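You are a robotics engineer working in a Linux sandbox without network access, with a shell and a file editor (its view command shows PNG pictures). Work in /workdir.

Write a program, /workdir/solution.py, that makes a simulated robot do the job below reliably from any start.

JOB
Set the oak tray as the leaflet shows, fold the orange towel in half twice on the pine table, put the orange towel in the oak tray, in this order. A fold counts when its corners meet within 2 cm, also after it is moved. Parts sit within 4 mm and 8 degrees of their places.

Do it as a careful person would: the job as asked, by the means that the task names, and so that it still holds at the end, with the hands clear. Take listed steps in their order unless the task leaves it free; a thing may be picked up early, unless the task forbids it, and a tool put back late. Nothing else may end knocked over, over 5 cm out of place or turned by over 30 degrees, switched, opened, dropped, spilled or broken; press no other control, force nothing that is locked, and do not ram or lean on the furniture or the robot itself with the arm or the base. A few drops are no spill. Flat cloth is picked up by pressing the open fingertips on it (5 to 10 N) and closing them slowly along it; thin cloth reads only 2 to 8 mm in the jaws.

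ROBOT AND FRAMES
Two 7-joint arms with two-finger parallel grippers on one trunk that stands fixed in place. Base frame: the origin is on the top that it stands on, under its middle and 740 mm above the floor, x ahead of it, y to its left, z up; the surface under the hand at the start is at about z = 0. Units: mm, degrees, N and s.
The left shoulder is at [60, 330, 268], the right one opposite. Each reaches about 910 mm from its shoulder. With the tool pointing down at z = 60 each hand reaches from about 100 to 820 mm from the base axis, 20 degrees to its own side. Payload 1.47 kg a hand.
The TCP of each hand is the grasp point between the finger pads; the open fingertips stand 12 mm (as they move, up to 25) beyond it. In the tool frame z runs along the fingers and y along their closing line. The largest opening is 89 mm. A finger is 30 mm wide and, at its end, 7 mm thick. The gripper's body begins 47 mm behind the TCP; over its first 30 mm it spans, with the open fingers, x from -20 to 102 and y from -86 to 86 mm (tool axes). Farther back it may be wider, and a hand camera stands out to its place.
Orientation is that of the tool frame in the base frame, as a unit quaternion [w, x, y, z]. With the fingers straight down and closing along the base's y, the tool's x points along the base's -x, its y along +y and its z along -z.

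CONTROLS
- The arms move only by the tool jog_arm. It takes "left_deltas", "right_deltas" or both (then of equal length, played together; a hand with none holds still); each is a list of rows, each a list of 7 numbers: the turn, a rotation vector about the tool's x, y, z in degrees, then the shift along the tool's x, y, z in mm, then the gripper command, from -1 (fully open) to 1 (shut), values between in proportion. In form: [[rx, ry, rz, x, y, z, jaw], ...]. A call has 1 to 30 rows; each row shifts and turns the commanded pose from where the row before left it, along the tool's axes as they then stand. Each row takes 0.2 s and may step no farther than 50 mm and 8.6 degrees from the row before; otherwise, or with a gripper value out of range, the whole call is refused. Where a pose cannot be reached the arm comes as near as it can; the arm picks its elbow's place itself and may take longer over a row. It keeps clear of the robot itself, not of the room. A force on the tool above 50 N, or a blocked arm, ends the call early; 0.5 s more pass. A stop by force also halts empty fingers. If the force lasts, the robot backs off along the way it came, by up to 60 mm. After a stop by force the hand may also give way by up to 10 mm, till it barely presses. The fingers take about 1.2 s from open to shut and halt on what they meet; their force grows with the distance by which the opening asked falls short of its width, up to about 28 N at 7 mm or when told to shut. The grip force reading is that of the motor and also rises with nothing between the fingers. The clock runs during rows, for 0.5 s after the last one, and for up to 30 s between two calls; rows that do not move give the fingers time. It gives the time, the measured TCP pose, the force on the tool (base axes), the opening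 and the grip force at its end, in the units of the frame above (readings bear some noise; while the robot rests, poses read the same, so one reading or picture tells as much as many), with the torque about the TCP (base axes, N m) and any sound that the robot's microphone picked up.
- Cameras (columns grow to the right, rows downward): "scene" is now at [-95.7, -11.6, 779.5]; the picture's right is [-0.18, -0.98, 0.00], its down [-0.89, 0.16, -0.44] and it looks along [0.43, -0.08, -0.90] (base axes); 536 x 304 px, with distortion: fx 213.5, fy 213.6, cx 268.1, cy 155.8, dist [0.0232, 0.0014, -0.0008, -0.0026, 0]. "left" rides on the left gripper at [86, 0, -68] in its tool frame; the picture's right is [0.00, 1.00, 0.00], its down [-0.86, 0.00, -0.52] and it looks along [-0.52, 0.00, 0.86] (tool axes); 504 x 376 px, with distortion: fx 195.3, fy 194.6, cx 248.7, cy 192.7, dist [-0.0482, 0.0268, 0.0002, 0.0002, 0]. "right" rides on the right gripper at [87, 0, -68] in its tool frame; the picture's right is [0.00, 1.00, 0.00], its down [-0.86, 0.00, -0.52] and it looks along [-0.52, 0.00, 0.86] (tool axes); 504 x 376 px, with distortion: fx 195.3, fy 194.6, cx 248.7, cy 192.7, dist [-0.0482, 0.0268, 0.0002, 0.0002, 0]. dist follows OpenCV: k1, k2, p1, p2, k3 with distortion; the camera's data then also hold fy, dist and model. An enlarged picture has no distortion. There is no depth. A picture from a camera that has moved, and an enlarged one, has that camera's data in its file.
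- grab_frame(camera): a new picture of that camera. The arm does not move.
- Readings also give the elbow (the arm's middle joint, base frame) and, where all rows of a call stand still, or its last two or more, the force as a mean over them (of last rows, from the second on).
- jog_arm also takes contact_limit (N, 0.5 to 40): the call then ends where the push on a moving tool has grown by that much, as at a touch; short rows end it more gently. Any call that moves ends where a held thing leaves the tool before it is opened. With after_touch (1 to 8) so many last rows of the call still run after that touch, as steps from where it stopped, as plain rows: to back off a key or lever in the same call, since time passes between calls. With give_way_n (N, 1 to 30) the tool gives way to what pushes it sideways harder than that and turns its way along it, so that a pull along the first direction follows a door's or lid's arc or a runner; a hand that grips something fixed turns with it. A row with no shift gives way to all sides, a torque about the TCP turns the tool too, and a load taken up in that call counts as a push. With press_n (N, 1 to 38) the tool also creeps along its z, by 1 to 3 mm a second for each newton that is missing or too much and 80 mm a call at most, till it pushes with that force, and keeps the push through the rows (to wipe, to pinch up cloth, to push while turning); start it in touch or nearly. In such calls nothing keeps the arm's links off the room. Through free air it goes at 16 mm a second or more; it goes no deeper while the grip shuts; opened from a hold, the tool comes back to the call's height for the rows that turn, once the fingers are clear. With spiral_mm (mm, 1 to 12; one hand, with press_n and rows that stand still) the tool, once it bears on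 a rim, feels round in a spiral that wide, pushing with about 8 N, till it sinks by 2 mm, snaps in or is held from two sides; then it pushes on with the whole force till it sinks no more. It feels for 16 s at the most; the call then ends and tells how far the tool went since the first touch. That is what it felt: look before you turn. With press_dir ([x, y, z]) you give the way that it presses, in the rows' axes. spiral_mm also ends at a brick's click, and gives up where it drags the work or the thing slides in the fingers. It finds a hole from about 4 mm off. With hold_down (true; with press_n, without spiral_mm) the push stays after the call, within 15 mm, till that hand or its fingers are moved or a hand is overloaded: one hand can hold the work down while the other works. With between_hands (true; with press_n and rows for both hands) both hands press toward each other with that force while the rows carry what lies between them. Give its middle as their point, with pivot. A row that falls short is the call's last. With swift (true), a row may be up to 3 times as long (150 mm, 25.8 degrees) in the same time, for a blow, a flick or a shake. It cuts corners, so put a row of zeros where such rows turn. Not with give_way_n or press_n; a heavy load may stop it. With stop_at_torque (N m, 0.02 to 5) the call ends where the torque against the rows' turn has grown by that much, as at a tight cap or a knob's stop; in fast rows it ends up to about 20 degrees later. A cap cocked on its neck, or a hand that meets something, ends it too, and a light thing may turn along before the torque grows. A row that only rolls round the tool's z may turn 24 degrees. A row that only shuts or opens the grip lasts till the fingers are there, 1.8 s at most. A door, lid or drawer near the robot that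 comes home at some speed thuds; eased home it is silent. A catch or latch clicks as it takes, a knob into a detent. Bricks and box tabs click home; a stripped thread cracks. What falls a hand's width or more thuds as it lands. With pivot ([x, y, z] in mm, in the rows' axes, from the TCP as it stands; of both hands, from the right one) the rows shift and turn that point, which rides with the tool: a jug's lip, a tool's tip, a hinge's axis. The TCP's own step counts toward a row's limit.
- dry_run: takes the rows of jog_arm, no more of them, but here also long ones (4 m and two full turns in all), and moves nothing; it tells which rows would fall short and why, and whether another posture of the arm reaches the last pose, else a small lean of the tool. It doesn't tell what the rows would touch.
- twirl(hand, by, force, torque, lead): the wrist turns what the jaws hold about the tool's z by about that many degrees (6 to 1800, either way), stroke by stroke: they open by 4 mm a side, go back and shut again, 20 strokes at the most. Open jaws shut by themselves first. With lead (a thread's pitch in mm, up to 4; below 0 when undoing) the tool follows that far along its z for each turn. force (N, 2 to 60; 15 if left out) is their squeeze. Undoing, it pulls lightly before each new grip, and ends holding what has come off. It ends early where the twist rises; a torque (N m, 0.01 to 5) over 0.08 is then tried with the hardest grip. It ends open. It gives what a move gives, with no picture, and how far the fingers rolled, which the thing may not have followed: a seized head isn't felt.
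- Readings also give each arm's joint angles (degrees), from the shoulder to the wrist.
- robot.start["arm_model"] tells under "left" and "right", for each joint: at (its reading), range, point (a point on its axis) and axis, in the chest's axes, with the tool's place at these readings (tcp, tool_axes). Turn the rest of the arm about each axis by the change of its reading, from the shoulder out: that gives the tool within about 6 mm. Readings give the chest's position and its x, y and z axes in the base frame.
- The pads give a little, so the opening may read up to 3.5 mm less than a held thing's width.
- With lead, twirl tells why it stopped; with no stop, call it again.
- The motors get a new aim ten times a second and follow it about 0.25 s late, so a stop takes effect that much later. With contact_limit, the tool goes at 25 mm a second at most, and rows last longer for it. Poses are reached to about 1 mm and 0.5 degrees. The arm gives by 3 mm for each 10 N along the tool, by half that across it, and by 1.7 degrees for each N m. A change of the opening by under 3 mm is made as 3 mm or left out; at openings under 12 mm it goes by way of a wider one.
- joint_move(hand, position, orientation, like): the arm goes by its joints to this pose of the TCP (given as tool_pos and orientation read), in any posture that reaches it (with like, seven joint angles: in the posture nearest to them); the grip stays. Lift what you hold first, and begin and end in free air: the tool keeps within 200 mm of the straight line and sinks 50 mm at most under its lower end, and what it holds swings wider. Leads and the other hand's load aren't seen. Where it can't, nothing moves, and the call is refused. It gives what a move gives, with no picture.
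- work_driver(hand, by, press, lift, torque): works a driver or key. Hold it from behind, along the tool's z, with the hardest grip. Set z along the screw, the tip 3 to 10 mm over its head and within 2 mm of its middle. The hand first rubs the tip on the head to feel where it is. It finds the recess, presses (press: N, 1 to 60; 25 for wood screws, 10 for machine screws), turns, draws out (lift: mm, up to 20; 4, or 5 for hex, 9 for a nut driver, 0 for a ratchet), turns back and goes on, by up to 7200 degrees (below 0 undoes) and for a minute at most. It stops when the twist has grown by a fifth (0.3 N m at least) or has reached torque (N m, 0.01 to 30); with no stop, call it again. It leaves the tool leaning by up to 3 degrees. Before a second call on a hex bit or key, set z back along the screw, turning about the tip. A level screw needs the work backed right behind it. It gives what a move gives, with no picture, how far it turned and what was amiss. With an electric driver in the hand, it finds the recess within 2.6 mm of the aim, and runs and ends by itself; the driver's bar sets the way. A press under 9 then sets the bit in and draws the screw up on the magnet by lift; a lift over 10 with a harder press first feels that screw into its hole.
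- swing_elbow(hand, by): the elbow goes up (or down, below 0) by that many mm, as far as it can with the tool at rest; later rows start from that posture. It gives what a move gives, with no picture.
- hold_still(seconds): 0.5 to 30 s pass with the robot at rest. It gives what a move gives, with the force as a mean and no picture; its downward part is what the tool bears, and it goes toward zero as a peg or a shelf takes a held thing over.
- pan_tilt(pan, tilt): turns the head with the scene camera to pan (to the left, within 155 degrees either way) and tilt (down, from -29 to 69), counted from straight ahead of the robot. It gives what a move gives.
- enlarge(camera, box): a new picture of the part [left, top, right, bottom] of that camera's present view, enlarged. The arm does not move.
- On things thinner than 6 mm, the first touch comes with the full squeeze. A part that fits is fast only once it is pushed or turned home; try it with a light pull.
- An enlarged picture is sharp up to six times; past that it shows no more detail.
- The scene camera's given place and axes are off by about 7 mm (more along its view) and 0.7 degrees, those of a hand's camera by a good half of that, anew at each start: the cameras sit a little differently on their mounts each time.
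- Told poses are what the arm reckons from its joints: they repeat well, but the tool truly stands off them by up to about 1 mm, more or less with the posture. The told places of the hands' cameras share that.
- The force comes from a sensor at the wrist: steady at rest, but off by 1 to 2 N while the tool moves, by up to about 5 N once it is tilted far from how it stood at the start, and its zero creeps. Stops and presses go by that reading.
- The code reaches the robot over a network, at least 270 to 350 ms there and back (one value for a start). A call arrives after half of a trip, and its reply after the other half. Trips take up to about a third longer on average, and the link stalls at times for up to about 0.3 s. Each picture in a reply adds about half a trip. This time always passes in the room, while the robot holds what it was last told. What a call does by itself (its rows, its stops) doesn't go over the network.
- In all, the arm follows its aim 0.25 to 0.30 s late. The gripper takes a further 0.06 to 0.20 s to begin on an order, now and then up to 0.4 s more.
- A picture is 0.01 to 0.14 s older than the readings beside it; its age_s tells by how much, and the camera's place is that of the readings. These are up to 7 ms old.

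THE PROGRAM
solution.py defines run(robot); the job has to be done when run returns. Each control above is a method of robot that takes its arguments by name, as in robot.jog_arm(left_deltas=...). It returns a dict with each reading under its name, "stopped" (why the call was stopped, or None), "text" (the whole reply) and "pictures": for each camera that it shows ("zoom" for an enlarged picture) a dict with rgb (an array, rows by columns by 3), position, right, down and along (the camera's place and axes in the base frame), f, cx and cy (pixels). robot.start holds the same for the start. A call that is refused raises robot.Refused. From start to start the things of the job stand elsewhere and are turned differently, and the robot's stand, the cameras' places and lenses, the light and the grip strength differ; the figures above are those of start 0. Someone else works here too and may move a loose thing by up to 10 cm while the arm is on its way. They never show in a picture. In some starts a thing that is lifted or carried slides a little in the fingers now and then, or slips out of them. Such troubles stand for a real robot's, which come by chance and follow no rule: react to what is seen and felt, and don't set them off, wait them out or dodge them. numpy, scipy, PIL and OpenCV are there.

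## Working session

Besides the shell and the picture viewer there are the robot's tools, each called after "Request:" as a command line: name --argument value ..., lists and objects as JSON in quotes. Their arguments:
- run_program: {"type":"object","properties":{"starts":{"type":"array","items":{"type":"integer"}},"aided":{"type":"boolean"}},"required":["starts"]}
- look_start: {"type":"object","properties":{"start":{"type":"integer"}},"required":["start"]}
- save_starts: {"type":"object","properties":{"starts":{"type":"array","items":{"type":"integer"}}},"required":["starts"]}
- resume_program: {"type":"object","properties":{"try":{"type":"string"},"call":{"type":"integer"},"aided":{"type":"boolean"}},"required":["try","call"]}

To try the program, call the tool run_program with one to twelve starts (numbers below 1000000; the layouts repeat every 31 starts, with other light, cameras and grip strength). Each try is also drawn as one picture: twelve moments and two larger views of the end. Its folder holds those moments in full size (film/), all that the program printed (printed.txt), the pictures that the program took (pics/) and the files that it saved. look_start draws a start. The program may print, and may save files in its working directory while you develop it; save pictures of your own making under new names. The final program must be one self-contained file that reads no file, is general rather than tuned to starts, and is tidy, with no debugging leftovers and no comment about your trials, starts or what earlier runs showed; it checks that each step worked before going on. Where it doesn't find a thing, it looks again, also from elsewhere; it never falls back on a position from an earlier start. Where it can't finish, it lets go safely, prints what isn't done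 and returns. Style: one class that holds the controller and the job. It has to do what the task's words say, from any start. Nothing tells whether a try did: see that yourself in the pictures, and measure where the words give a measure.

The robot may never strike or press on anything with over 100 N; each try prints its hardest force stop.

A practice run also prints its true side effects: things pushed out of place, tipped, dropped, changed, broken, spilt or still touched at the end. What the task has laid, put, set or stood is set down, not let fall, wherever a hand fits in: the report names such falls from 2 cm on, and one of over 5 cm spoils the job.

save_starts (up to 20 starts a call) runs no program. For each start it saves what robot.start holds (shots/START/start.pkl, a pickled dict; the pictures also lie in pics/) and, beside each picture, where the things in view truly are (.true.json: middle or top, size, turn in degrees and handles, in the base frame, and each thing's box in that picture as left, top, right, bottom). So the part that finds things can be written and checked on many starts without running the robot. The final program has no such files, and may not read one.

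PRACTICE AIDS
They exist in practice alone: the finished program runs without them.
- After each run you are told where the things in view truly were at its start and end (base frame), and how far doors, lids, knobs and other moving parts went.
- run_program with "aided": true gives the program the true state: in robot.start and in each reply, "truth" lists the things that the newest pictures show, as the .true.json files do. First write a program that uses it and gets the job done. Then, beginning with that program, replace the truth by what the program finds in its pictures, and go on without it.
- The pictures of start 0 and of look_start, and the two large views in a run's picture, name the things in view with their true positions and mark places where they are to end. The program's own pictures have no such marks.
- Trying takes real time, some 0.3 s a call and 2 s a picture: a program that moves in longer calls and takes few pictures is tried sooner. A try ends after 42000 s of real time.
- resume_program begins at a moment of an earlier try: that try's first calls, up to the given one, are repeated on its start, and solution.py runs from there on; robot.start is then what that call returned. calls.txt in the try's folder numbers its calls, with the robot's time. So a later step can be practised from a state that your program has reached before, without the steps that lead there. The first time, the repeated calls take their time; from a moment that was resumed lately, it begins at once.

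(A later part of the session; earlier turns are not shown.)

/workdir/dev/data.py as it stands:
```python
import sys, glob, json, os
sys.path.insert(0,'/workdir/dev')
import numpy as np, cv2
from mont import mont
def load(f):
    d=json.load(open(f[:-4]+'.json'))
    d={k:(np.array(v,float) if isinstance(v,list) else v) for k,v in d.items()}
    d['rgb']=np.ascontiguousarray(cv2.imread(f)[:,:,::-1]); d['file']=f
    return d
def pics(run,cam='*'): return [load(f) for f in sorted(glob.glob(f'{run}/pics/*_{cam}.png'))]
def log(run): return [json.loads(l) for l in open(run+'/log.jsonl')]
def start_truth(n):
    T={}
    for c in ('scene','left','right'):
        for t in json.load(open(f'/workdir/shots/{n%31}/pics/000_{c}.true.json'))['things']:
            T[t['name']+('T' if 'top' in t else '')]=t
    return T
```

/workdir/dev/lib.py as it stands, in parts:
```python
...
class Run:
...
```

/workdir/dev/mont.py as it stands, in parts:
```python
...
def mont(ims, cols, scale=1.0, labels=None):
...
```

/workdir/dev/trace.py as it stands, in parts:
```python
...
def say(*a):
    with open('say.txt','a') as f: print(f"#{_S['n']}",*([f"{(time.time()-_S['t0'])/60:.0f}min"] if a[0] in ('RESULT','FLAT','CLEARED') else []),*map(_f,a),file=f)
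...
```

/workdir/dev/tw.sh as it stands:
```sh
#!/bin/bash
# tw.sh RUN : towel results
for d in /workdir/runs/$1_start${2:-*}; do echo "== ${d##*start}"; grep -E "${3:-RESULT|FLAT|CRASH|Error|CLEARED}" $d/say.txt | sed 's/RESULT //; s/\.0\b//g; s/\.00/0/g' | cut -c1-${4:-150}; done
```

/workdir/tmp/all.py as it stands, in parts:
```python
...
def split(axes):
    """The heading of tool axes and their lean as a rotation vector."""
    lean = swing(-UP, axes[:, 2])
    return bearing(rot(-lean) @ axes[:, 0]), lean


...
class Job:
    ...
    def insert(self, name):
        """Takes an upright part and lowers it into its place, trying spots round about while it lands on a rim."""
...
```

Request:
run_program --starts '[32,34,36,48,53,58,60,31,47,39,44,51]' --aided true

```text
start 32: the program ran to its end; ended at 1495 s after 635 calls; force stops 0; side effects: none; picture: runs/073_start32/film.png
truly, at the start (base frame, mm): oak tray middle [559.0, -214.0, 12.0], turned -173.0 degrees; teal miniature middle [345.0, 41.0, 44.0], turned 90.0 degrees; pink miniature middle [345.0, 97.0, 44.0], turned 90.0 degrees; yellow miniature middle [384.0, -15.0, 44.0], turned 66.0 degrees; stoneware crock middle [412.0, 70.0, 27.0], turned 48.0 degrees; wide cork middle [351.0, -110.0, 19.0], turned 14.0 degrees; china dish middle [325.0, -304.0, 20.0], turned 166.0 degrees; olive soap tablet middle [316.0, -204.0, 19.0], turned -160.0 degrees; orange towel middle [513.0, 199.0, 23.0], its own corners [[543.0, 273.0, 4.0], [405.0, 214.0, 11.0], [570.0, 122.0, 3.0], [539.0, 265.0, 58.0]], 26% lying open; pine table top [340.0, -60.0, 0.0], turned -90.0 degrees; oak tray top [597.0, -209.0, 6.0], turned -173.0 degrees; toiletries board middle [345.0, -100.0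, 4.0], turned 90.0 degrees; oak tray leaflet middle [175.0, -18.0, 133.0], turned 89.0 degrees
truly, at the end (base frame, mm): oak tray middle [560.0, -214.0, 12.0], turned -173.0 degrees; teal miniature middle [345.0, 41.0, 44.0], turned 90.0 degrees; pink miniature middle [345.0, 97.0, 44.0], turned 90.0 degrees; yellow miniature middle [483.0, -330.0, 42.0], turned 74.0 degrees; stoneware crock middle [468.0, -204.0, 29.0], turned 86.0 degrees; wide cork middle [351.0, -110.0, 19.0], turned 14.0 degrees; china dish middle [325.0, -304.0, 20.0], turned 166.0 degrees; olive soap tablet middle [316.0, -204.0, 19.0], turned -159.0 degrees; orange towel middle [621.0, 68.0, 14.0], its own corners [[694.0, -20.0, 14.0], [697.0, 20.0, 3.0], [730.0, 0.0, 3.0], [699.0, -4.0, 8.0]], 27% lying open; pine table top [340.0, -60.0, 0.0], turned -90.0 degrees; oak tray top [597.0, -209.0, 6.0], turned -173.0 degrees; toiletries board middle [345.0, -100.0, 4.0], turned 90.0 degrees; yellow t-shirt middle [606.0, -492.0, 31.0], its own corners (two of the hem, then the upper outer ends) [[574.0, -503.0, 9.0], [600.0, -510.0, 1.0], [664.0, -578.0, 1.0], [579.0, -392.0, 2.0]], the middle of its top edge [649.0, -475.0, 2.0], 22% lying open; oak tray leaflet middle [175.0, -18.0, 133.0], turned 89.0 degrees
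Trying again: the towel's next corner does not show
Trying again: the towel's next corner does not show
Trying again: stopped in row 1 (left hand): the held thing left the tool; the commanded pose is now the measured one

start 34: the program ran to its end; ended at 1501 s after 662 calls; force stops 0; side effects: wt towel is still touched; picture: runs/073_start34/film.png
truly, at the start (base frame, mm): oak tray middle [600.0, -250.0, 12.0], turned 178.0 degrees; teal miniature middle [421.0, -13.0, 14.0], turned 93.0 degrees; pink miniature middle [358.0, 105.0, 14.0], turned 180.0 degrees; yellow miniature middle [406.0, -213.0, 36.0], turned -175.0 degrees; stoneware crock middle [409.0, -133.0, 23.0], turned -157.0 degrees; wide cork middle [332.0, -201.0, 19.0], turned 90.0 degrees; china dish middle [297.0, -367.0, 20.0], turned 155.0 degrees; olive soap tablet middle [314.0, -276.0, 19.0], turned 174.0 degrees; orange towel middle [543.0, 156.0, 21.0], its own corners [[518.0, 218.0, 3.0], [449.0, 92.0, 15.0], [634.0, 127.0, 3.0], [510.0, 214.0, 58.0]], 30% lying open; pine table top [340.0, -110.0, 0.0], turned -90.0 degrees; oak tray top [638.0, -251.0, 6.0], turned 178.0 degrees; oak tray leaflet middle [172.0, -55.0, 133.0], turned 90.0 degrees; yellow t-shirt middle [606.0, -542.0, 31.0], its own corners (two of the hem, then the upper outer ends) [[574.0, -553.0, 9.0], [600.0, -560.0, 1.0], [664.0, -628.0, 1.0], [579.0, -442.0, 2.0]], the middle of its top edge [649.0, -525.0, 2.0], 22% lying open; toiletries board middle [332.0, -151.0, 4.0], turned 90.0 degrees
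truly, at the end (base frame, mm): oak tray middle [600.0, -250.0, 12.0], turned 178.0 degrees; teal miniature middle [509.0, -275.0, 42.0], turned 107.0 degrees; pink miniature middle [358.0, 105.0, 14.0], turned 180.0 degrees; yellow miniature middle [406.0, -213.0, 36.0], turned -175.0 degrees; stoneware crock middle [409.0, -133.0, 23.0], turned -157.0 degrees; wide cork middle [332.0, -201.0, 19.0], turned 90.0 degrees; china dish middle [297.0, -361.0, 20.0], turned 148.0 degrees; olive soap tablet middle [314.0, -276.0, 19.0], turned 174.0 degrees; orange towel middle [678.0, 125.0, 19.0], its own corners [[497.0, 73.0, 11.0], [731.0, 265.0, 3.0], [698.0, 55.0, 3.0], [698.0, -47.0, 30.0]], 39% lying open; pine table top [340.0, -110.0, 0.0], turned -90.0 degrees; oak tray top [638.0, -251.0, 6.0], turned 178.0 degrees; toiletries board middle [332.0, -151.0, 4.0], turned 90.0 degrees
Trying again: the jaws did not get the hanging corner
Trying again: stopped in row 10 (left hand): the held thing left the tool; the commanded pose is now the measured one
Trying again: the towel's next corner does not show
Trying again: the towel's next corner does not show

start 36: the program ran to its end; ended at 1548 s after 671 calls; force stops 0; side effects: wt towel is still touched; picture: runs/073_start36/film.png
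truly, at the start (base frame, mm): oak tray middle [569.0, -144.0, 12.0], turned 89.0 degrees; teal miniature middle [431.0, 92.0, 14.0], turned -89.0 degrees; pink miniature middle [380.0, 156.0, 44.0], turned 86.0 degrees; yellow miniature middle [340.0, 47.0, 44.0], turned -149.0 degrees; stoneware crock middle [345.0, -30.0, 31.0], turned 90.0 degrees; wide cork middle [373.0, -104.0, 19.0], turned 78.0 degrees; china dish middle [344.0, -228.0, 20.0], turned 90.0 degrees; olive soap tablet middle [345.0, -164.0, 19.0], turned 90.0 degrees; orange towel middle [573.0, 240.0, 20.0], its own corners [[547.0, 307.0, 3.0], [467.0, 192.0, 15.0], [664.0, 198.0, 3.0], [645.0, 289.0, 10.0]], 30% lying open; pine table top [340.0, -10.0, 0.0], turned -90.0 degrees; oak tray top [568.0, -182.0, 6.0], turned 89.0 degrees; toiletries board middle [345.0, -50.0, 4.0], turned 90.0 degrees; oak tray leaflet middle [163.0, -8.0, 133.0], turned 89.0 degrees
truly, at the end (base frame, mm): oak tray middle [569.0, -144.0, 12.0], turned 89.0 degrees; teal miniature middle [541.0, -53.0, 42.0], turned 8.0 degrees; pink miniature middle [503.0, -52.0, 42.0], turned 86.0 degrees; yellow miniature middle [343.0, 45.0, 44.0], turned -149.0 degrees; stoneware crock middle [347.0, -32.0, 31.0], turned 90.0 degrees; wide cork middle [375.0, -107.0, 19.0], turned 78.0 degrees; china dish middle [345.0, -230.0, 20.0], turned 89.0 degrees; olive soap tablet middle [346.0, -166.0, 19.0], turned 90.0 degrees; orange towel middle [643.0, 261.0, 15.0], its own corners [[713.0, 51.0, 14.0], [500.0, 322.0, 3.0], [707.0, 440.0, 11.0], [512.0, 227.0, 6.0]], 46% lying open; pine table top [340.0, -10.0, 0.0], turned -90.0 degrees; oak tray top [568.0, -182.0, 6.0], turned 89.0 degrees; toiletries board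 middle [347.0, -52.0, 4.0], turned 90.0 degrees
Trying again: the jaws did not get the hanging corner
Trying again: stopped in row 12 (left hand): the held thing left the tool; the commanded pose is now the measured one

start 48: the program ran to its end; ended at 921 s after 409 calls; force stops 0; side effects: wt towel is still touched; picture: runs/073_start48/film.png
truly, at the start (base frame, mm): oak tray middle [571.0, -120.0, 12.0], turned 91.0 degrees; teal miniature middle [373.0, -89.0, 44.0], turned 93.0 degrees; pink miniature middle [332.0, 136.0, 44.0], turned -81.0 degrees; yellow miniature middle [345.0, 35.0, 44.0], turned 90.0 degrees; stoneware crock middle [423.0, 75.0, 23.0], turned 108.0 degrees; wide cork middle [376.0, -28.0, 19.0], turned 44.0 degrees; china dish middle [325.0, -254.0, 20.0], turned 151.0 degrees; olive soap tablet middle [306.0, -113.0, 19.0], turned 155.0 degrees; orange towel middle [521.0, 260.0, 22.0], its own corners [[507.0, 331.0, 3.0], [417.0, 223.0, 15.0], [610.0, 212.0, 3.0], [504.0, 330.0, 74.0]], 30% lying open; pine table top [340.0, -10.0, 0.0], turned -90.0 degrees; oak tray top [571.0, -158.0, 6.0], turned 91.0 degrees; yellow t-shirt middle [606.0, -441.0, 31.0], its own corners (two of the hem, then the upper outer ends) [[574.0, -453.0, 9.0], [600.0, -460.0, 1.0], [664.0, -528.0, 1.0], [579.0, -342.0, 2.0]], the middle of its top edge [650.0, -425.0, 2.0], 22% lying open; oak tray leaflet middle [163.0, 31.0, 133.0], turned 89.0 degrees; toiletries board middle [345.0, -50.0, 4.0], turned 90.0 degrees
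truly, at the end (base frame, mm): oak tray middle [571.0, -120.0, 12.0], turned 91.0 degrees; teal miniature middle [373.0, -89.0, 44.0], turned 93.0 degrees; pink miniature middle [332.0, 136.0, 44.0], turned -81.0 degrees; yellow miniature middle [345.0, 35.0, 44.0], turned 90.0 degrees; stoneware crock middle [589.0, -29.0, 29.0], turned 49.0 degrees; wide cork middle [376.0, -28.0, 19.0], turned 44.0 degrees; china dish middle [325.0, -254.0, 20.0], turned 151.0 degrees; olive soap tablet middle [306.0, -113.0, 19.0], turned 155.0 degrees; orange towel middle [602.0, 149.0, 158.0], its own corners [[629.0, 72.0, 4.0], [623.0, 121.0, 143.0], [585.0, 114.0, 371.0], [536.0, 143.0, 28.0]], 13% lying open; pine table top [340.0, -10.0, 0.0], turned -90.0 degrees; oak tray top [571.0, -158.0, 6.0], turned 91.0 degrees
Trying again: the jaws did not get the hanging corner
Trying again: the jaws did not get the towel
Trying again: stopped in row 2 (left hand): the held thing left the tool; the commanded pose is now the measured one

start 53: the program ran to its end; ended at 1439 s after 626 calls; force stops 0; side effects: wt towel is still touched; picture: runs/073_start53/film.png
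truly, at the start (base frame, mm): oak tray middle [562.0, -158.0, 12.0], turned -91.0 degrees; teal miniature middle [345.0, 42.0, 44.0], turned 66.0 degrees; pink miniature middle [345.0, 147.0, 44.0], turned 90.0 degrees; yellow miniature middle [435.0, 61.0, 14.0], turned -90.0 degrees; stoneware crock middle [355.0, -36.0, 31.0], turned -160.0 degrees; wide cork middle [345.0, -100.0, 19.0], turned 90.0 degrees; china dish middle [328.0, -251.0, 20.0], turned 123.0 degrees; olive soap tablet middle [345.0, -164.0, 19.0], turned 90.0 degrees; orange towel middle [621.0, 236.0, 21.0], its own corners [[634.0, 300.0, 3.0], [510.0, 225.0, 12.0], [694.0, 163.0, 3.0], [642.0, 301.0, 65.0]], 29% lying open; pine table top [340.0, -10.0, 0.0], turned -90.0 degrees; oak tray top [563.0, -120.0, 6.0], turned -91.0 degrees; yellow t-shirt middle [606.0, -441.0, 31.0], its own corners (two of the hem, then the upper outer ends) [[574.0, -453.0, 9.0], [600.0, -460.0, 1.0], [664.0, -528.0, 1.0], [579.0, -342.0, 2.0]], the middle of its top edge [650.0, -425.0, 2.0], 22% lying open; toiletries board middle [345.0, -50.0, 4.0], turned 90.0 degrees; oak tray leaflet middle [175.0, 23.0, 133.0], turned 93.0 degrees
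truly, at the end (base frame, mm): oak tray middle [562.0, -158.0, 12.0], turned -91.0 degrees; teal miniature middle [345.0, 42.0, 44.0], turned 66.0 degrees; pink miniature middle [345.0, 147.0, 44.0], turned 90.0 degrees; yellow miniature middle [666.0, -250.0, 42.0], turned -94.0 degrees; stoneware crock middle [355.0, -36.0, 31.0], turned -160.0 degrees; wide cork middle [345.0, -100.0, 19.0], turned 90.0 degrees; china dish middle [328.0, -251.0, 20.0], turned 123.0 degrees; olive soap tablet middle [345.0, -164.0, 19.0], turned 90.0 degrees; orange towel middle [563.0, 98.0, 264.0], its own corners [[581.0, 58.0, 200.0], [602.0, 49.0, 233.0], [595.0, 60.0, 215.0], [586.0, 59.0, 205.0]], 12% lying open; pine table top [340.0, -10.0, 0.0], turned -90.0 degrees; oak tray top [563.0, -120.0, 6.0], turned -91.0 degrees; toiletries board middle [345.0, -50.0, 4.0], turned 90.0 degrees; oak tray leaflet middle [175.0, 23.0, 133.0], turned 93.0 degrees
Trying again: the left arm would run out of room

start 58: the program ran to its end; ended at 900 s after 384 calls; force stops 0; side effects: wt towel on the floor; picture: runs/073_start58/film.png
truly, at the start (base frame, mm): oak tray middle [592.0, -159.0, 12.0], turned -94.0 degrees; teal miniature middle [422.0, 67.0, 36.0], turned 83.0 degrees; pink miniature middle [345.0, 147.0, 44.0], turned 90.0 degrees; yellow miniature middle [414.0, -60.0, 36.0], turned 91.0 degrees; stoneware crock middle [345.0, -30.0, 31.0], turned 90.0 degrees; wide cork middle [345.0, -100.0, 19.0], turned 90.0 degrees; china dish middle [345.0, -237.0, 20.0], turned 90.0 degrees; olive soap tablet middle [324.0, -153.0, 19.0], turned 91.0 degrees; orange towel middle [573.0, 268.0, 22.0], its own corners [[600.0, 342.0,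 3.0], [466.0, 281.0, 12.0], [632.0, 194.0, 3.0], [581.0, 331.0, 55.0]], 27% lying open; pine table top [340.0, -10.0, 0.0], turned -90.0 degrees; oak tray top [594.0, -121.0, 6.0], turned -94.0 degrees; yellow t-shirt middle [606.0, -441.0, 31.0], its own corners (two of the hem, then the upper outer ends) [[574.0, -453.0, 9.0], [600.0, -460.0, 1.0], [664.0, -528.0, 1.0], [579.0, -342.0, 2.0]], the middle of its top edge [650.0, -425.0, 2.0], 22% lying open; oak tray leaflet middle [171.0, 21.0, 133.0], turned 93.0 degrees; toiletries board middle [345.0, -50.0, 4.0], turned 90.0 degrees
truly, at the end (base frame, mm): oak tray middle [590.0, -158.0, 12.0], turned -93.0 degrees; teal miniature middle [615.0, -249.0, 42.0], turned -10.0 degrees; pink miniature middle [345.0, 147.0, 44.0], turned 90.0 degrees; yellow miniature middle [414.0, -60.0, 36.0], turned 91.0 degrees; stoneware crock middle [345.0, -30.0, 31.0], turned 90.0 degrees; wide cork middle [345.0, -100.0, 19.0], turned 90.0 degrees; china dish middle [345.0, -237.0, 20.0], turned 90.0 degrees; olive soap tablet middle [324.0, -153.0, 19.0], turned 91.0 degrees; orange towel middle [825.0, 124.0, -721.0], its own corners [[756.0, 84.0, -696.0], [873.0, 51.0, -723.0], [912.0, 17.0, -737.0], [754.0, 49.0, -737.0]], 28% lying open; pine table top [340.0, -10.0, 0.0], turned -90.0 degrees; oak tray top [592.0, -120.0, 6.0], turned -93.0 degrees; yellow t-shirt middle [606.0, -441.0, 31.0], its own corners (two of the hem, then the upper outer ends) [[574.0, -453.0, 9.0], [600.0, -460.0, 1.0], [664.0, -528.0, 1.0], [579.0, -342.0, 2.0]], the middle of its top edge [650.0, -425.0, 2.0], 22% lying open
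Trying again: the jaws did not get the hanging corner

start 60: the program ran to its end; ended at 1610 s after 694 calls; force stops 0; side effects: wt towel is still touched; picture: runs/073_start60/film.png
truly, at the start (base frame, mm): oak tray middle [552.0, -166.0, 12.0], turned -2.0 degrees; teal miniature middle [412.0, 88.0, 36.0], turned 23.0 degrees; pink miniature middle [376.0, 142.0, 44.0], turned -88.0 degrees; yellow miniature middle [421.0, 14.0, 36.0], turned -95.0 degrees; stoneware crock middle [354.0, 2.0, 31.0], turned -166.0 degrees; wide cork middle [363.0, -106.0, 19.0], turned -21.0 degrees; china dish middle [342.0, -267.0, 20.0], turned -51.0 degrees; olive soap tablet middle [289.0, -165.0, 15.0], turned 0.0 degrees; orange towel middle [655.0, 301.0, 16.0], its own corners [[621.0, 361.0, 3.0], [557.0, 232.0, 15.0], [748.0, 266.0, -12.0], [697.0, 391.0, 3.0]], 33% lying open; pine table top [340.0, -10.0, 0.0], turned -90.0 degrees; oak tray top [514.0, -164.0, 6.0], turned -2.0 degrees; toiletries board middle [345.0, -50.0, 4.0], turned 90.0 degrees; oak tray leaflet middle [170.0, 20.0, 133.0], turned 90.0 degrees
truly, at the end (base frame, mm): oak tray middle [552.0, -166.0, 12.0], turned -2.0 degrees; teal miniature middle [643.0, -141.0, 42.0], turned 111.0 degrees; pink miniature middle [645.0, -101.0, 42.0], turned 2.0 degrees; yellow miniature middle [645.0, -62.0, 42.0], turned -97.0 degrees; stoneware crock middle [354.0, 2.0, 31.0], turned -166.0 degrees; wide cork middle [363.0, -106.0, 19.0], turned -21.0 degrees; china dish middle [342.0, -267.0, 20.0], turned -51.0 degrees; olive soap tablet middle [289.0, -165.0, 15.0], turned 0.0 degrees; orange towel middle [554.0, 61.0, 343.0], its own corners [[510.0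, 103.0, 267.0], [489.0, 91.0, 280.0], [499.0, 78.0, 240.0], [509.0, 91.0, 270.0]], 11% lying open; pine table top [340.0, -10.0, 0.0], turned -90.0 degrees; oak tray top [514.0, -164.0, 6.0], turned -2.0 degrees; toiletries board middle [345.0, -50.0, 4.0], turned 90.0 degrees; yellow t-shirt middle [606.0, -442.0, 31.0], its own corners (two of the hem, then the upper outer ends) [[574.0, -453.0, 9.0], [600.0, -460.0, 1.0], [664.0, -528.0, 1.0], [579.0, -342.0, 2.0]], the middle of its top edge [649.0, -425.0, 2.0], 22% lying open
Trying again: the hands do not hold the ends of a long edge
Trying again: the jaws did not get the towel
Trying again: stopped in row 2 (left hand): the held thing left the tool; the commanded pose is now the measured one

start 31: the program ran to its end; ended at 506 s after 246 calls; force stops 0; side effects: none; picture: runs/073_start31/film.png
truly, at the start (base frame, mm): oak tray middle [565.0, -260.0, 12.0], turned 83.0 degrees; teal miniature middle [370.0, -17.0, 44.0], turned 36.0 degrees; pink miniature middle [378.0, 64.0, 44.0], turned -166.0 degrees; yellow miniature middle [431.0, -71.0, 14.0], turned -89.0 degrees; stoneware crock middle [345.0, -130.0, 31.0], turned 90.0 degrees; wide cork middle [345.0, -200.0, 19.0], turned 90.0 degrees; china dish middle [345.0, -337.0, 20.0], turned 90.0 degrees; olive soap tablet middle [324.0, -261.0, 19.0], turned 90.0 degrees; orange towel middle [506.0, 153.0, 21.0], its own corners [[477.0, 216.0, 2.0], [418.0, 74.0, 13.0], [604.0, 133.0, 3.0], [480.0, 223.0, 53.0]], 30% lying open; pine table top [340.0, -110.0, 0.0], turned -90.0 degrees; oak tray top [561.0, -298.0, 6.0], turned 83.0 degrees; toiletries board middle [345.0, -150.0, 4.0], turned 90.0 degrees;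 oak tray leaflet middle [171.0, -23.0, 133.0], turned 92.0 degrees
truly, at the end (base frame, mm): oak tray middle [565.0, -260.0, 12.0], turned 83.0 degrees; teal miniature middle [373.0, -20.0, 44.0], turned 35.0 degrees; pink miniature middle [510.0, -162.0, 42.0], turned -173.0 degrees; yellow miniature middle [471.0, -157.0, 42.0], turned 26.0 degrees; stoneware crock middle [345.0, -130.0, 31.0], turned 90.0 degrees; wide cork middle [345.0, -200.0, 19.0], turned 90.0 degrees; china dish middle [345.0, -337.0, 20.0], turned 90.0 degrees; olive soap tablet middle [324.0, -261.0, 19.0], turned 90.0 degrees; orange towel middle [631.0, 25.0, 12.0], its own corners [[701.0, -57.0, 3.0], [704.0, -61.0, 19.0], [713.0, -49.0, 13.0], [708.0, -54.0, 9.0]], 26% lying open; pine table top [340.0, -110.0, 0.0], turned -90.0 degrees; oak tray top [561.0, -298.0, 6.0], turned 83.0 degrees; yellow t-shirt middle [606.0, -542.0, 31.0], its own corners (two of the hem, then the upper outer ends) [[574.0, -553.0, 9.0], [600.0, -560.0, 1.0], [664.0, -628.0, 1.0], [579.0, -442.0, 2.0]], the middle of its top edge [649.0, -525.0, 2.0], 22% lying open; toiletries board middle [345.0, -150.0, 4.0], turned 90.0 degrees

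start 47: the program ran to its end; ended at 1378 s after 642 calls; force stops 0; side effects: wt towel is still touched; picture: runs/073_start47/film.png
truly, at the start (base frame, mm): oak tray middle [582.0, -255.0, 12.0], turned 91.0 degrees; teal miniature middle [423.0, 7.0, 36.0], turned -96.0 degrees; pink miniature middle [333.0, 54.0, 44.0], turned -152.0 degrees; yellow miniature middle [345.0, -65.0, 44.0], turned 90.0 degrees; stoneware crock middle [345.0, -130.0, 31.0], turned 90.0 degrees; wide cork middle [320.0, -196.0, 19.0], turned 46.0 degrees; china dish middle [345.0, -337.0, 20.0], turned 90.0 degrees; olive soap tablet middle [329.0, -265.0, 19.0], turned 177.0 degrees; orange towel middle [552.0, 164.0, 21.0], its own corners [[523.0, 225.0, 3.0], [465.0, 90.0, 15.0], [652.0, 141.0, 3.0], [525.0, 237.0, 65.0]], 30% lying open; pine table top [340.0, -110.0, 0.0], turned -90.0 degrees; oak tray top [583.0, -293.0, 6.0], turned 91.0 degrees; toiletries board middle [345.0, -150.0, 4.0], turned 90.0 degrees; oak tray leaflet middle [165.0, -34.0, 133.0], turned 89.0 degrees
truly, at the end (base frame, mm): oak tray middle [582.0, -255.0, 12.0], turned 91.0 degrees; teal miniature middle [552.0, -165.0, 42.0], turned -95.0 degrees; pink miniature middle [333.0, 54.0, 44.0], turned -152.0 degrees; yellow miniature middle [345.0, -65.0, 44.0], turned 90.0 degrees; stoneware crock middle [345.0, -130.0, 31.0], turned 90.0 degrees; wide cork middle [320.0, -196.0, 19.0], turned 46.0 degrees; china dish middle [345.0, -337.0, 20.0], turned 90.0 degrees; olive soap tablet middle [329.0, -265.0, 19.0], turned 177.0 degrees; orange towel middle [436.0, 157.0, 263.0], its own corners [[363.0, 244.0, 133.0], [435.0, -29.0, 315.0], [344.0, 89.0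, 180.0], [432.0, 283.0, 298.0]], 29% lying open; pine table top [340.0, -110.0, 0.0], turned -90.0 degrees; oak tray top [583.0, -293.0, 6.0], turned 91.0 degrees; oak tray leaflet middle [165.0, -34.0, 133.0], turned 89.0 degrees; toiletries board middle [345.0, -150.0, 4.0], turned 90.0 degrees
Trying again: the jaws did not get the hanging corner
Trying again: the towel's next corner does not show
Trying again: the jaws did not get the towel
Trying again: the jaws did not get the hanging corner

start 39: the program ran to its end; ended at 317 s after 154 calls; force stops 0; side effects: wt towel is still touched; picture: runs/073_start39/film.png
truly, at the start (base frame, mm): oak tray middle [574.0, -160.0, 12.0], turned 80.0 degrees; teal miniature middle [432.0, 53.0, 14.0], turned 89.0 degrees; pink miniature middle [335.0, 142.0, 44.0], turned -65.0 degrees; yellow miniature middle [385.0, 123.0, 44.0], turned -84.0 degrees; stoneware crock middle [354.0, -26.0, 31.0], turned -95.0 degrees; wide cork middle [345.0, -100.0, 19.0], turned 90.0 degrees; china dish middle [329.0, -266.0, 20.0], turned 87.0 degrees; olive soap tablet middle [379.0, -166.0, 19.0], turned 8.0 degrees; orange towel middle [581.0, 261.0, 18.0], its own corners [[583.0, 326.0, 2.0], [461.0, 247.0, 11.0], [644.0, 180.0, 3.0], [614.0, 335.0, 15.0]], 32% lying open; pine table top [340.0, -10.0, 0.0], turned -90.0 degrees; oak tray top [568.0, -197.0, 6.0], turned 80.0 degrees; toiletries board middle [345.0, -50.0, 4.0], turned 90.0 degrees; oak tray leaflet middle [173.0, 7.0, 133.0], turned 92.0 degrees; yellow t-shirt middle [606.0, -441.0, 31.0], its own corners (two of the hem, then the upper outer ends) [[574.0, -453.0, 9.0], [600.0, -460.0, 1.0], [664.0, -528.0, 1.0], [579.0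, -342.0, 2.0]], the middle of its top edge [650.0, -425.0, 2.0], 22% lying open
truly, at the end (base frame, mm): oak tray middle [574.0, -160.0, 12.0], turned 80.0 degrees; teal miniature middle [562.0, -67.0, 42.0], turned -132.0 degrees; pink miniature middle [335.0, 142.0, 44.0], turned -65.0 degrees; yellow miniature middle [483.0, -54.0, 42.0], turned -93.0 degrees; stoneware crock middle [354.0, -26.0, 31.0], turned -95.0 degrees; wide cork middle [345.0, -100.0, 19.0], turned 90.0 degrees; china dish middle [329.0, -266.0, 20.0], turned 87.0 degrees; olive soap tablet middle [379.0, -166.0, 19.0], turned 8.0 degrees; orange towel middle [435.0, 133.0, 256.0], its own corners [[419.0, 50.0, 96.0], [425.0, 332.0, 330.0], [443.0, 209.0, 157.0], [418.0, -45.0, 291.0]], 27% lying open; pine table top [340.0, -10.0, 0.0], turned -90.0 degrees; oak tray top [568.0, -197.0, 6.0], turned 80.0 degrees; toiletries board middle [345.0, -50.0, 4.0], turned 90.0 degrees; oak tray leaflet middle [173.0, 7.0, 133.0], turned 92.0 degrees
Trying again: the left arm has no room for that

start 44: the program ran to its end; ended at 1550 s after 690 calls; force stops 0; side effects: wt towel is still touched; picture: runs/073_start44/film.png
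truly, at the start (base frame, mm): oak tray middle [568.0, -219.0, 12.0], turned 94.0 degrees; teal miniature middle [373.0, -93.0, 44.0], turned -162.0 degrees; pink miniature middle [423.0, 91.0, 14.0], turned -90.0 degrees; yellow miniature middle [345.0, -15.0, 44.0], turned 90.0 degrees; stoneware crock middle [420.0, -7.0, 23.0], turned 110.0 degrees; wide cork middle [345.0, -150.0, 19.0], turned 90.0 degrees; china dish middle [309.0, -315.0, 20.0], turned -123.0 degrees; olive soap tablet middle [345.0, -214.0, 19.0], turned 90.0 degrees; orange towel middle [573.0, 224.0, 22.0], its own corners [[546.0, 294.0, 3.0], [479.0, 165.0, 15.0], [667.0, 199.0, 3.0], [535.0, 279.0, 53.0]], 29% lying open; pine table top [340.0, -60.0, 0.0], turned -90.0 degrees; oak tray top [571.0, -256.0, 6.0], turned 94.0 degrees; toiletries board middle [345.0, -100.0, 4.0], turned 90.0 degrees; oak tray leaflet middle [174.0, 40.0, 133.0], turned 89.0 degrees; yellow t-shirt middle [606.0, -492.0, 31.0], its own corners (two of the hem, then the upper outer ends) [[574.0, -503.0, 9.0], [600.0, -510.0, 1.0], [664.0, -578.0, 1.0], [579.0, -392.0, 2.0]], the middle of its top edge [649.0, -475.0, 2.0], 22% lying open
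truly, at the end (base frame, mm): oak tray middle [568.0, -219.0, 12.0], turned 94.0 degrees; teal miniature middle [373.0, -93.0, 44.0], turned -162.0 degrees; pink miniature middle [495.0, -133.0, 42.0], turned -65.0 degrees; yellow miniature middle [344.0, -15.0, 44.0], turned 90.0 degrees; stoneware crock middle [581.0, -128.0, 29.0], turned 118.0 degrees; wide cork middle [345.0, -150.0, 19.0], turned 90.0 degrees; china dish middle [309.0, -315.0, 20.0], turned -123.0 degrees; olive soap tablet middle [345.0, -214.0, 19.0], turned 90.0 degrees; orange towel middle [434.0, 160.0, 242.0], its own corners [[455.0, -39.0, 315.0], [445.0, 268.0, 107.0], [439.0, 335.0, 335.0], [468.0, 57.0, 146.0]], 28% lying open; pine table top [340.0, -60.0, 0.0], turned -90.0 degrees; oak tray top [571.0, -256.0, 6.0], turned 94.0 degrees; toiletries board middle [345.0, -100.0, 4.0], turned 90.0 degrees; oak tray leaflet middle [174.0, 40.0, 133.0], turned 89.0 degrees
Trying again: the jaws did not get the hanging corner
Trying again: stopped in row 7 (right hand): the held thing left the tool; the commanded pose is now the measured one
Trying again: stopped in row 2 (left hand): the held thing left the tool; the commanded pose is now the measured one

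start 51: the program ran to its end; ended at 1489 s after 658 calls; force stops 0; side effects: wt towel is still touched; picture: runs/073_start51/film.png
truly, at the start (base frame, mm): oak tray middle [570.0, -185.0, 12.0], turned 86.0 degrees; teal miniature middle [354.0, 74.0, 44.0], turned 29.0 degrees; pink miniature middle [349.0, 167.0, 44.0], turned -28.0 degrees; yellow miniature middle [415.0, 87.0, 36.0], turned -83.0 degrees; stoneware crock middle [338.0, -32.0, 31.0], turned 91.0 degrees; wide cork middle [340.0, -102.0, 19.0], turned 91.0 degrees; china dish middle [298.0, -246.0, 20.0], turned 98.0 degrees; olive soap tablet middle [362.0, -168.0, 19.0], turned -12.0 degrees; orange towel middle [570.0, 265.0, 22.0], its own corners [[562.0, 339.0, 3.0], [465.0, 237.0, 15.0], [657.0, 211.0, 3.0], [564.0, 329.0, 78.0]], 29% lying open; pine table top [340.0, -10.0, 0.0], turned -90.0 degrees; oak tray top [567.0, -223.0, 6.0], turned 86.0 degrees; toiletries board middle [339.0, -52.0, 4.0], turned 91.0 degrees; oak tray leaflet middle [174.0, 16.0, 133.0], turned 90.0 degrees; yellow t-shirt middle [606.0, -442.0, 31.0], its own corners (two of the hem, then the upper outer ends) [[574.0, -453.0, 9.0], [600.0, -460.0, 1.0], [664.0, -528.0, 1.0], [579.0, -342.0, 2.0]], the middle of its top edge [649.0, -425.0, 2.0], 22% lying open
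truly, at the end (base frame, mm): oak tray middle [570.0, -185.0, 12.0], turned 86.0 degrees; teal miniature middle [354.0, 74.0, 44.0], turned 29.0 degrees; pink miniature middle [349.0, 167.0, 44.0], turned -28.0 degrees; yellow miniature middle [470.0, -87.0, 42.0], turned -87.0 degrees; stoneware crock middle [338.0, -32.0, 31.0], turned 91.0 degrees; wide cork middle [340.0, -102.0, 19.0], turned 91.0 degrees; china dish middle [298.0, -246.0, 20.0], turned 98.0 degrees; olive soap tablet middle [362.0, -168.0, 19.0], turned -12.0 degrees; orange towel middle [703.0, 203.0, 26.0], its own corners [[693.0, 401.0, 37.0], [691.0, 55.0, 8.0], [602.0, 59.0, 3.0], [701.0, 363.0, 44.0]], 30% lying open; pine table top [340.0, -10.0, 0.0], turned -90.0 degrees; oak tray top [567.0, -223.0, 6.0], turned 86.0 degrees; toiletries board middle [339.0, -52.0, 4.0], turned 91.0 degrees
Trying again: the towel's next corner does not show
Trying again: stopped in row 3 (left hand): the held thing left the tool; the commanded pose is now the measured one
Trying again: the jaws did not get the towel
Trying again: the towel's next corner does not show
```

```bash
cd /workdir && dev/tw.sh 073
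```

```text
== 31
#121 7min CLEARED 739 -48
#181 13min FLAT
#196 15min fold1 [10,-3,4] [4,-2,7] 131 124
== 32
#96 8min CLEARED 739 4.4
#152 13min FLAT
#167 15min fold1 [4,-4,5] [6,0,7] 127 126
#183 18min fold2 18 [[-6,-5,9],[-6,-2,3],[8,6,13],[4,2,21]] [697,0] [20,86,32,0]
#193 18min pushed 17 [[-4,-5,8],[-4,-3,2],[8,8,9],[0,0,19]] [758,14] [768,21.2]
#200 19min gripped 17 [[-5,-2,52],[-4,0,46],[11,6,51],[-3,-4,60]] [745,35]
#209 21min end 16 [[-5,2,15],[-7,0,9],[9,-4,19],[3,2,27]] [544,-313] [[-72,74],[-39,-110],[93,-92],[73,96]]
#608 62min FLAT
#623 64min fold1 [0,2,6] [2,2,10] 126 126
== 34
#90 7min CLEARED 740 -43
#147 13min FLAT
#162 15min fold1 [-18,-16,0] [6,-4,6] 127 126
#559 55min FLAT
#574 57min fold1 [1,-36,0] [-5,-3,22] 117 129
#590 59min fold2 30 [[20,3,8],[-5,-11,14],[-5,6,14],[-10,3,37]] [693,-37] [20,86,32,0]
#604 60min pushed 31 [[20,4,6],[-5,-12,15],[-5,6,14],[-11,2,37]] [743,-40] [763,-35]
#611 60min gripped 33 [[20,4,48],[-7,-15,39],[-5,2,47],[-8,9,66]] [732,-19]
== 36
#127 9min CLEARED 740 54
#182 14min FLAT
#197 16min fold1 [3,-2,5] [5,1,12] 127 119
#213 17min fold2 43 [[-9,2,9],[-18,0,5],[24,10,3],[3,-12,19]] [698,28] [20,86,32,12]
#329 30min FLAT
#344 32min fold1 [5,-3,5] [2,-2,6] 125 123
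#360 34min fold2 30 [[-6,-2,10],[-12,-6,5],[15,8,11],[2,0,18]] [697,34] [20,86,32,0]
#372 35min pushed 29 [[-6,-4,10],[-10,-6,5],[14,10,11],[2,0,18]] [747,48] [762,60]
#486 46min FLAT
#501 48min fold1 [2,1,6] [1,4,7] 125 127
#517 50min fold2 20 [[11,3,10],[-2,10,3],[-4,-2,14],[-4,-10,19]] [703,32] [30,86,32,0]
#529 51min pushed 20 [[11,4,8],[-4,10,2],[-4,-4,14],[-2,-10,19]] [757,53] [767,55]
== 39
#121 9min CLEARED 739 57
== 44
#125 9min CLEARED 739 -13.3
#519 49min FLAT
#534 51min fold1 [6,-5,5] [4,-2,7] 128 120
#550 53min fold2 53 [[-11,4,10],[-20,-6,3],[30,13,3],[2,-10,14]] [696,-20] [30,86,32,0]
== 47
#64 5min CLEARED 740 -57
#118 11min FLAT
#135 15min fold1 [2,-2,5] [3,0,8] 126 125
== 48
#67 6min CLEARED 739 79
== 51
#62 6min CLEARED 740 19.8
#233 24min FLAT
#248 26min fold1 [5,-5,5] [4,-1,7] 119 126
#264 27min fold2 16 [[10,-2,12],[-1,-4,3],[-3,6,14],[-6,1,22]] [698,17] [30,86,32,0]
#276 28min pushed 16 [[10,0,10],[-1,-4,2],[-4,6,14],[-6,0,21]] [754,37] [763,34]
#283 29min gripped 16 [[9,0,49],[1,2,38],[-4,3,41],[-6,-6,53]] [739,54]
#293 30min end 22 [[12,-2,18],[4,-6,9],[-8,6,20],[-8,1,27]] [646,-291] [[-62,-96],[63,-82],[58,112],[-77,103]]
#487 49min FLAT
#502 51min fold1 [-31,-5,5] [7,-5,6] 140 127
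#518 52min fold2 61 [[-20,-14,10],[-17,13,3],[35,14,3],[2,-12,12]] [695,13] [20,86,32,12]
== 53
#98 8min CLEARED 739 45
#559 58min FLAT
#574 60min fold1 [1,-6,4] [7,-2,3] 124 125
#590 62min fold2 15 [[0,-1,12],[0,1,5],[6,4,15],[-6,-4,19]] [699,31] [30,86,32,0]
#604 63min pushed 14 [[1,0,10],[-1,2,3],[6,4,12],[-5,-6,17]] [764,48] [763,45]
#611 64min gripped 17 [[2,0,47],[-4,6,37],[8,2,49],[-6,-8,58]] [752,64]
#620 65min end 14 [[3,0,17],[-3,-1,10],[5,6,21],[-4,-5,25]] [662,-180] [[59,104],[-69,75],[-35,-113],[92,-85]]
== 58
#69 7min CLEARED 739 49
#125 13min FLAT
#140 15min fold1 [3,-6,5] [9,-4,5] 124 125
#156 17min fold2 23 [[-6,10,8],[-10,1,3],[13,-2,5],[2,-9,17]] [700,34] [30,86,32,0]
#166 17min pushed 23 [[-8,9,8],[-10,0,3],[13,0,5],[4,-8,17]] [748,52] [761,49]
#307 32min FLAT
#322 33min fold1 [4,0,7] [4,0,10] 125 125
#338 35min fold2 24 [[-2,-2,9],[-9,0,3],[12,12,13],[-1,-9,17]] [701,20] [20,86,32,12]
#350 36min pushed 169 [[49,1,-723],[88,-33,-737],[-68,34,-696],[-70,-1,-737]] [823,50] [773,7.5]
#357 36min gripped 169 [[49,1,-723],[88,-33,-737],[-68,34,-696],[-70,-1,-737]] [823,50]
== 60
#137 8min CLEARED 740 42
#627 59min FLAT
#643 62min fold1 [1,-4,5] [4,-3,7] 128 119
#662 64min fold2 41 [[-10,4,8],[-16,0,4],[24,6,3],[2,-10,17]] [701,30] [30,86,32,0]
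```

```bash
cd /workdir && for s in 31 39 48; do echo "== $s"; tail -7 runs/073_start$s/say.txt | grep -v TOWEL | cut -c1-170; done; for s in 34 47; do echo "== $s"; grep -A7 -m1 "fold1" runs/073_start$s/say.txt | cut -c1-150; done;  echo == 58; awk -F'[# ]' '$2>=156&&$2<=175 || $2>=338&&$2<=350' runs/073_start58/say.txt | cut -c1-150; cat runs/073_start*/say.txt | grep SETBACK | sed 's/^#[0-9]* SETBACK //; s/row [0-9]*/row/' | cut -c1-70 | sort | uniq -c | sort -rn
```

```text
== 31
#242 TIGHT left -7.4 ([618,-4.9,300] y-94 t180)
#242 SETBACK the left arm has no room for that
#246 outline 229 [218,173] .84 [635,12.0] 169 tips [[22,2,[-55,75]],[75,0,[-28.7,-39]],[109,0,[125,-130]],[115,0,[219,27.3]]]
#246 TIGHT left -8.0 ([632,49,300] y66 t180)
#246 SETBACK the left arm has no room for that
#246 DEV STOP
== 39
#154 TIGHT left -13.2 ([420,329,346] y-72 t155)
#154 SETBACK the left arm has no room for that
#154 TIGHT left -13.0 ([419,328,346] y-72 t155)
#154 SETBACK the left arm has no room for that
#154 TIGHT left -13.0 ([419,328,346] y-72 t155)
#154 SETBACK the left arm has no room for that
== 48
#402 SETBACK stopped in row 2 (left hand): the held thing left the tool; the commanded pose is now the measured one
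#404 TIGHT right -7.5 ([635,69,355] y49 t135)
#406 TEXT jog_arm [right hand out of reach, approached as far as the arm can: row 6 (row 6: joint 1 at its end (1 is at the shoulder); short by 5.0 m]
#406 SETBACK a pose is out of reach
#407 TIGHT right -10.9 ([584,120,377] y77 t151)
#409 TEXT jog_arm [right hand out of reach, approached as far as the arm can: row 1 (row 1: joint 1 at its end (1 is at the shoulder); short by 15.0 ]
#409 SETBACK a pose is out of reach
== 34
#162 15min RESULT fold1 [-18.0,-16.0,.00] [6.0,-4.0,6.0] 127 126
#166 touch l [596.0, 138.2, 31.5] [.60,.70,7.2]
#169 w 14.3
#174 TIGHT left -1.8 ([618,-15.5,200] y-95 t180)
#175 TEXT jog_arm [left hand out of reach, approached as far as the arm can: row 4 (row 4: joint 1 at its end (1 is at the shoulder); short by 4.0 mm]
#175 SETBACK a pose is out of reach
#180 outline 300 [205,165] .98 [626,25.8] 167 tips [[94,0,[98,87]],[96,1,[120,-133]],[110,0,[219,29.1]],[114,1,[32,-22.6]]]
#180 TOWEL  [[704,-43,3],[689,-58,20],[710,-46,12],[704,-49,9]] .27 top 34 d [27,25,7,8,11,20]
== 47
#135 15min RESULT fold1 [2.0,-2.0,5.0] [3.0,.00,8.0] 126 125
#135 TIGHT left 5.1 ([578,142,115] y2 t180)
#139 touch l [578.6, 141.2, 31.7] [-.10,-.20,6.9]
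#141 grip [l,10.1,27.2]
#142 w 10.1
#147 TIGHT left -5.3 ([618,-30,200] y-96 t180)
#148 TEXT jog_arm [left hand out of reach, approached as far as the arm can: row 4 (row 4: joint 1 at its end (1 is at the shoulder); short by 10.0 m]
#148 SETBACK a pose is out of reach
== 58
#156 outline 276 [207,142] 1.0 [619,107] 174 tips [[95,0,[129,-125]],[105,3,[81,86]],[110,3,[199,58]],[110,1,[-2.0,.98]]]
#156 TOWEL  [[691,35,3],[703,25,17],[714,32,5],[695,44,8]] .27 top 31 d [20,17,22,11,23,22]
#156 17min RESULT fold2 23 [[-6,10,8],[-10,1,3],[13,-2,5],[2,-9,17]] [700,34] [30,86,32,0]
#158 TIGHT right 1.0 ([688,-19.5,156] y-0 t135)
#161 outline 303 [206,155] .65 [656,115] .63 tips [[93,3,[107,76]],[101,2,[1.3,-4.0]],[120,0,[142,-105]],[126,3,[204,53]]]
#161 TOWEL  [[735,51,3],[749,43,17],[759,51,5],[738,61,8]] .27 top 34 d [21,17,23,11,24,22]
#163 outline 301 [205,154] .75 [659,116] 1.3 tips [[92,3,[107,78]],[99,2,[1.5,-3.3]],[114,0,[151,-96]],[122,3,[210,39]]]
#163 TOWEL  [[739,52,3],[753,44,17],[762,52,5],[741,61,8]] .26 top 34 d [21,17,23,10,23,22]
#166 17min RESULT pushed 23 [[-8,9,8],[-10,0,3],[13,0,5],[4,-8,17]] [748,52] [761,49]
#168 TEXT jog_arm [right hand out of reach, approached as far as the arm can: row 3 (row 3: joint 1 at its end (1 is at the shoulder); short by 5.0 m]
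#168 SETBACK a pose is out of reach
#174 outline 323 [214,160] .91 [660,103] 2.5 tips [[22,0,[180,12.5]],[100,0,[141,-111]],[104,3,[207,51]],[111,1,[13.0,-7.5]]]
#174 TOWEL  [[738,52,3],[754,45,17],[763,52,4],[741,61,8]] .27 top 31 d [22,17,24,10,25,22]
#338 outline 269 [202,143] 1.2 [629,107] 163 tips [[88,0,[81,85]],[104,2,[123,-133]],[108,1,[3.4,-.35]],[114,2,[205,46]]]
#338 TOWEL  [[713,32,13],[699,18,9],[692,20,3],[700,11,17]] .26 top 32 d [20,9,18,25,26,10]
#338 35min RESULT fold2 24 [[-2,-2,9],[-9,0,3],[12,12,13],[-1,-9,17]] [701,20] [20,86,32,12]
#340 TIGHT right 1.8 ([691,-32,156] y-0 t136)
#343 outline 247 [193,149] .72 [638,109] 163 tips [[56,2,[173,-137]],[103,0,[87,88]],[110,1,[2.7,-.85]],[113,2,[96,-121]]]
#343 TOWEL  [[717,31,13],[703,17,9],[696,19,3],[704,11,17]] .22 top 56 d [20,9,18,24,26,10]
#345 outline 239 [196,147] .68 [676,107] 158 tips [[71,2,[123,-175]],[109,0,[56,89]],[110,3,[-3.0,-1.3]],[116,2,[181,-22.6]]]
#345 TOWEL  [[750,24,13],[734,12,9],[727,14,3],[736,5,17]] .22 top 57 d [20,9,18,23,27,10]
#347 outline 189 [200,135] .64 [710,105] 88 tips [[87,2,[93,-78]],[90,3,[-.06,-12.5]],[103,0,[197,22.3]]]
#347 TOWEL  [[771,37,-55],[761,19,-41],[754,20,-34],[780,18,-37]] .19 top 34 d [24,9,26,27,31,19]
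#350 36min RESULT pushed 169 [[49,1,-723],[88,-33,-737],[-68,34,-696],[-70,-1,-737]] [823,50] [773,7.5]
     14 the left arm has no room for that
      8 a pose is out of reach
      7 the towel's next corner does not show
      7 the jaws did not get the hanging corner
      7 stopped in row (left hand): the held thing left the tool; the commande
      6 the towel is not to be seen
      4 the towel is not to be found
      4 the jaws did not get the towel
      2 the left arm would run out of room
      2 the jaws did not get all four layers
      1 the hands do not hold the ends of a long edge
      1 stopped in row (right hand): the held thing left the tool; the command
```

```bash
cd /workdir && cat > tmp/q3.py <<'E'
import sys,re; sys.path.insert(0,'/workdir/dev')
from lib import *
ims=[];L=[]
for d in sorted(glob.glob(f'runs/{sys.argv[1]}_*')):
    R=Run(d); ls=open(d+'/say.txt').read().split('\n')
    for i,l in enumerate(ls):
        m=re.match(r'#(\d+) w (\S+)',l)
        if m:
            r=[x for x in ls[i:i+8] if 'RESULT fold2' in x]; r=r[0].split() if r else None
            ims.append(cv2.resize(cv2.imread(R.files[int(m[1])]),(330,290))); L.append(f"{d.split('start')[1]}#{m[1]} w{m[2]} "+(f"-> {r[4]} {r[-1]}" if r else ''))
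cv2.imwrite('tmp/v.png',mont(ims,5,1,L))
E
python3 tmp/q3.py 073
```

```text
(no output)
```

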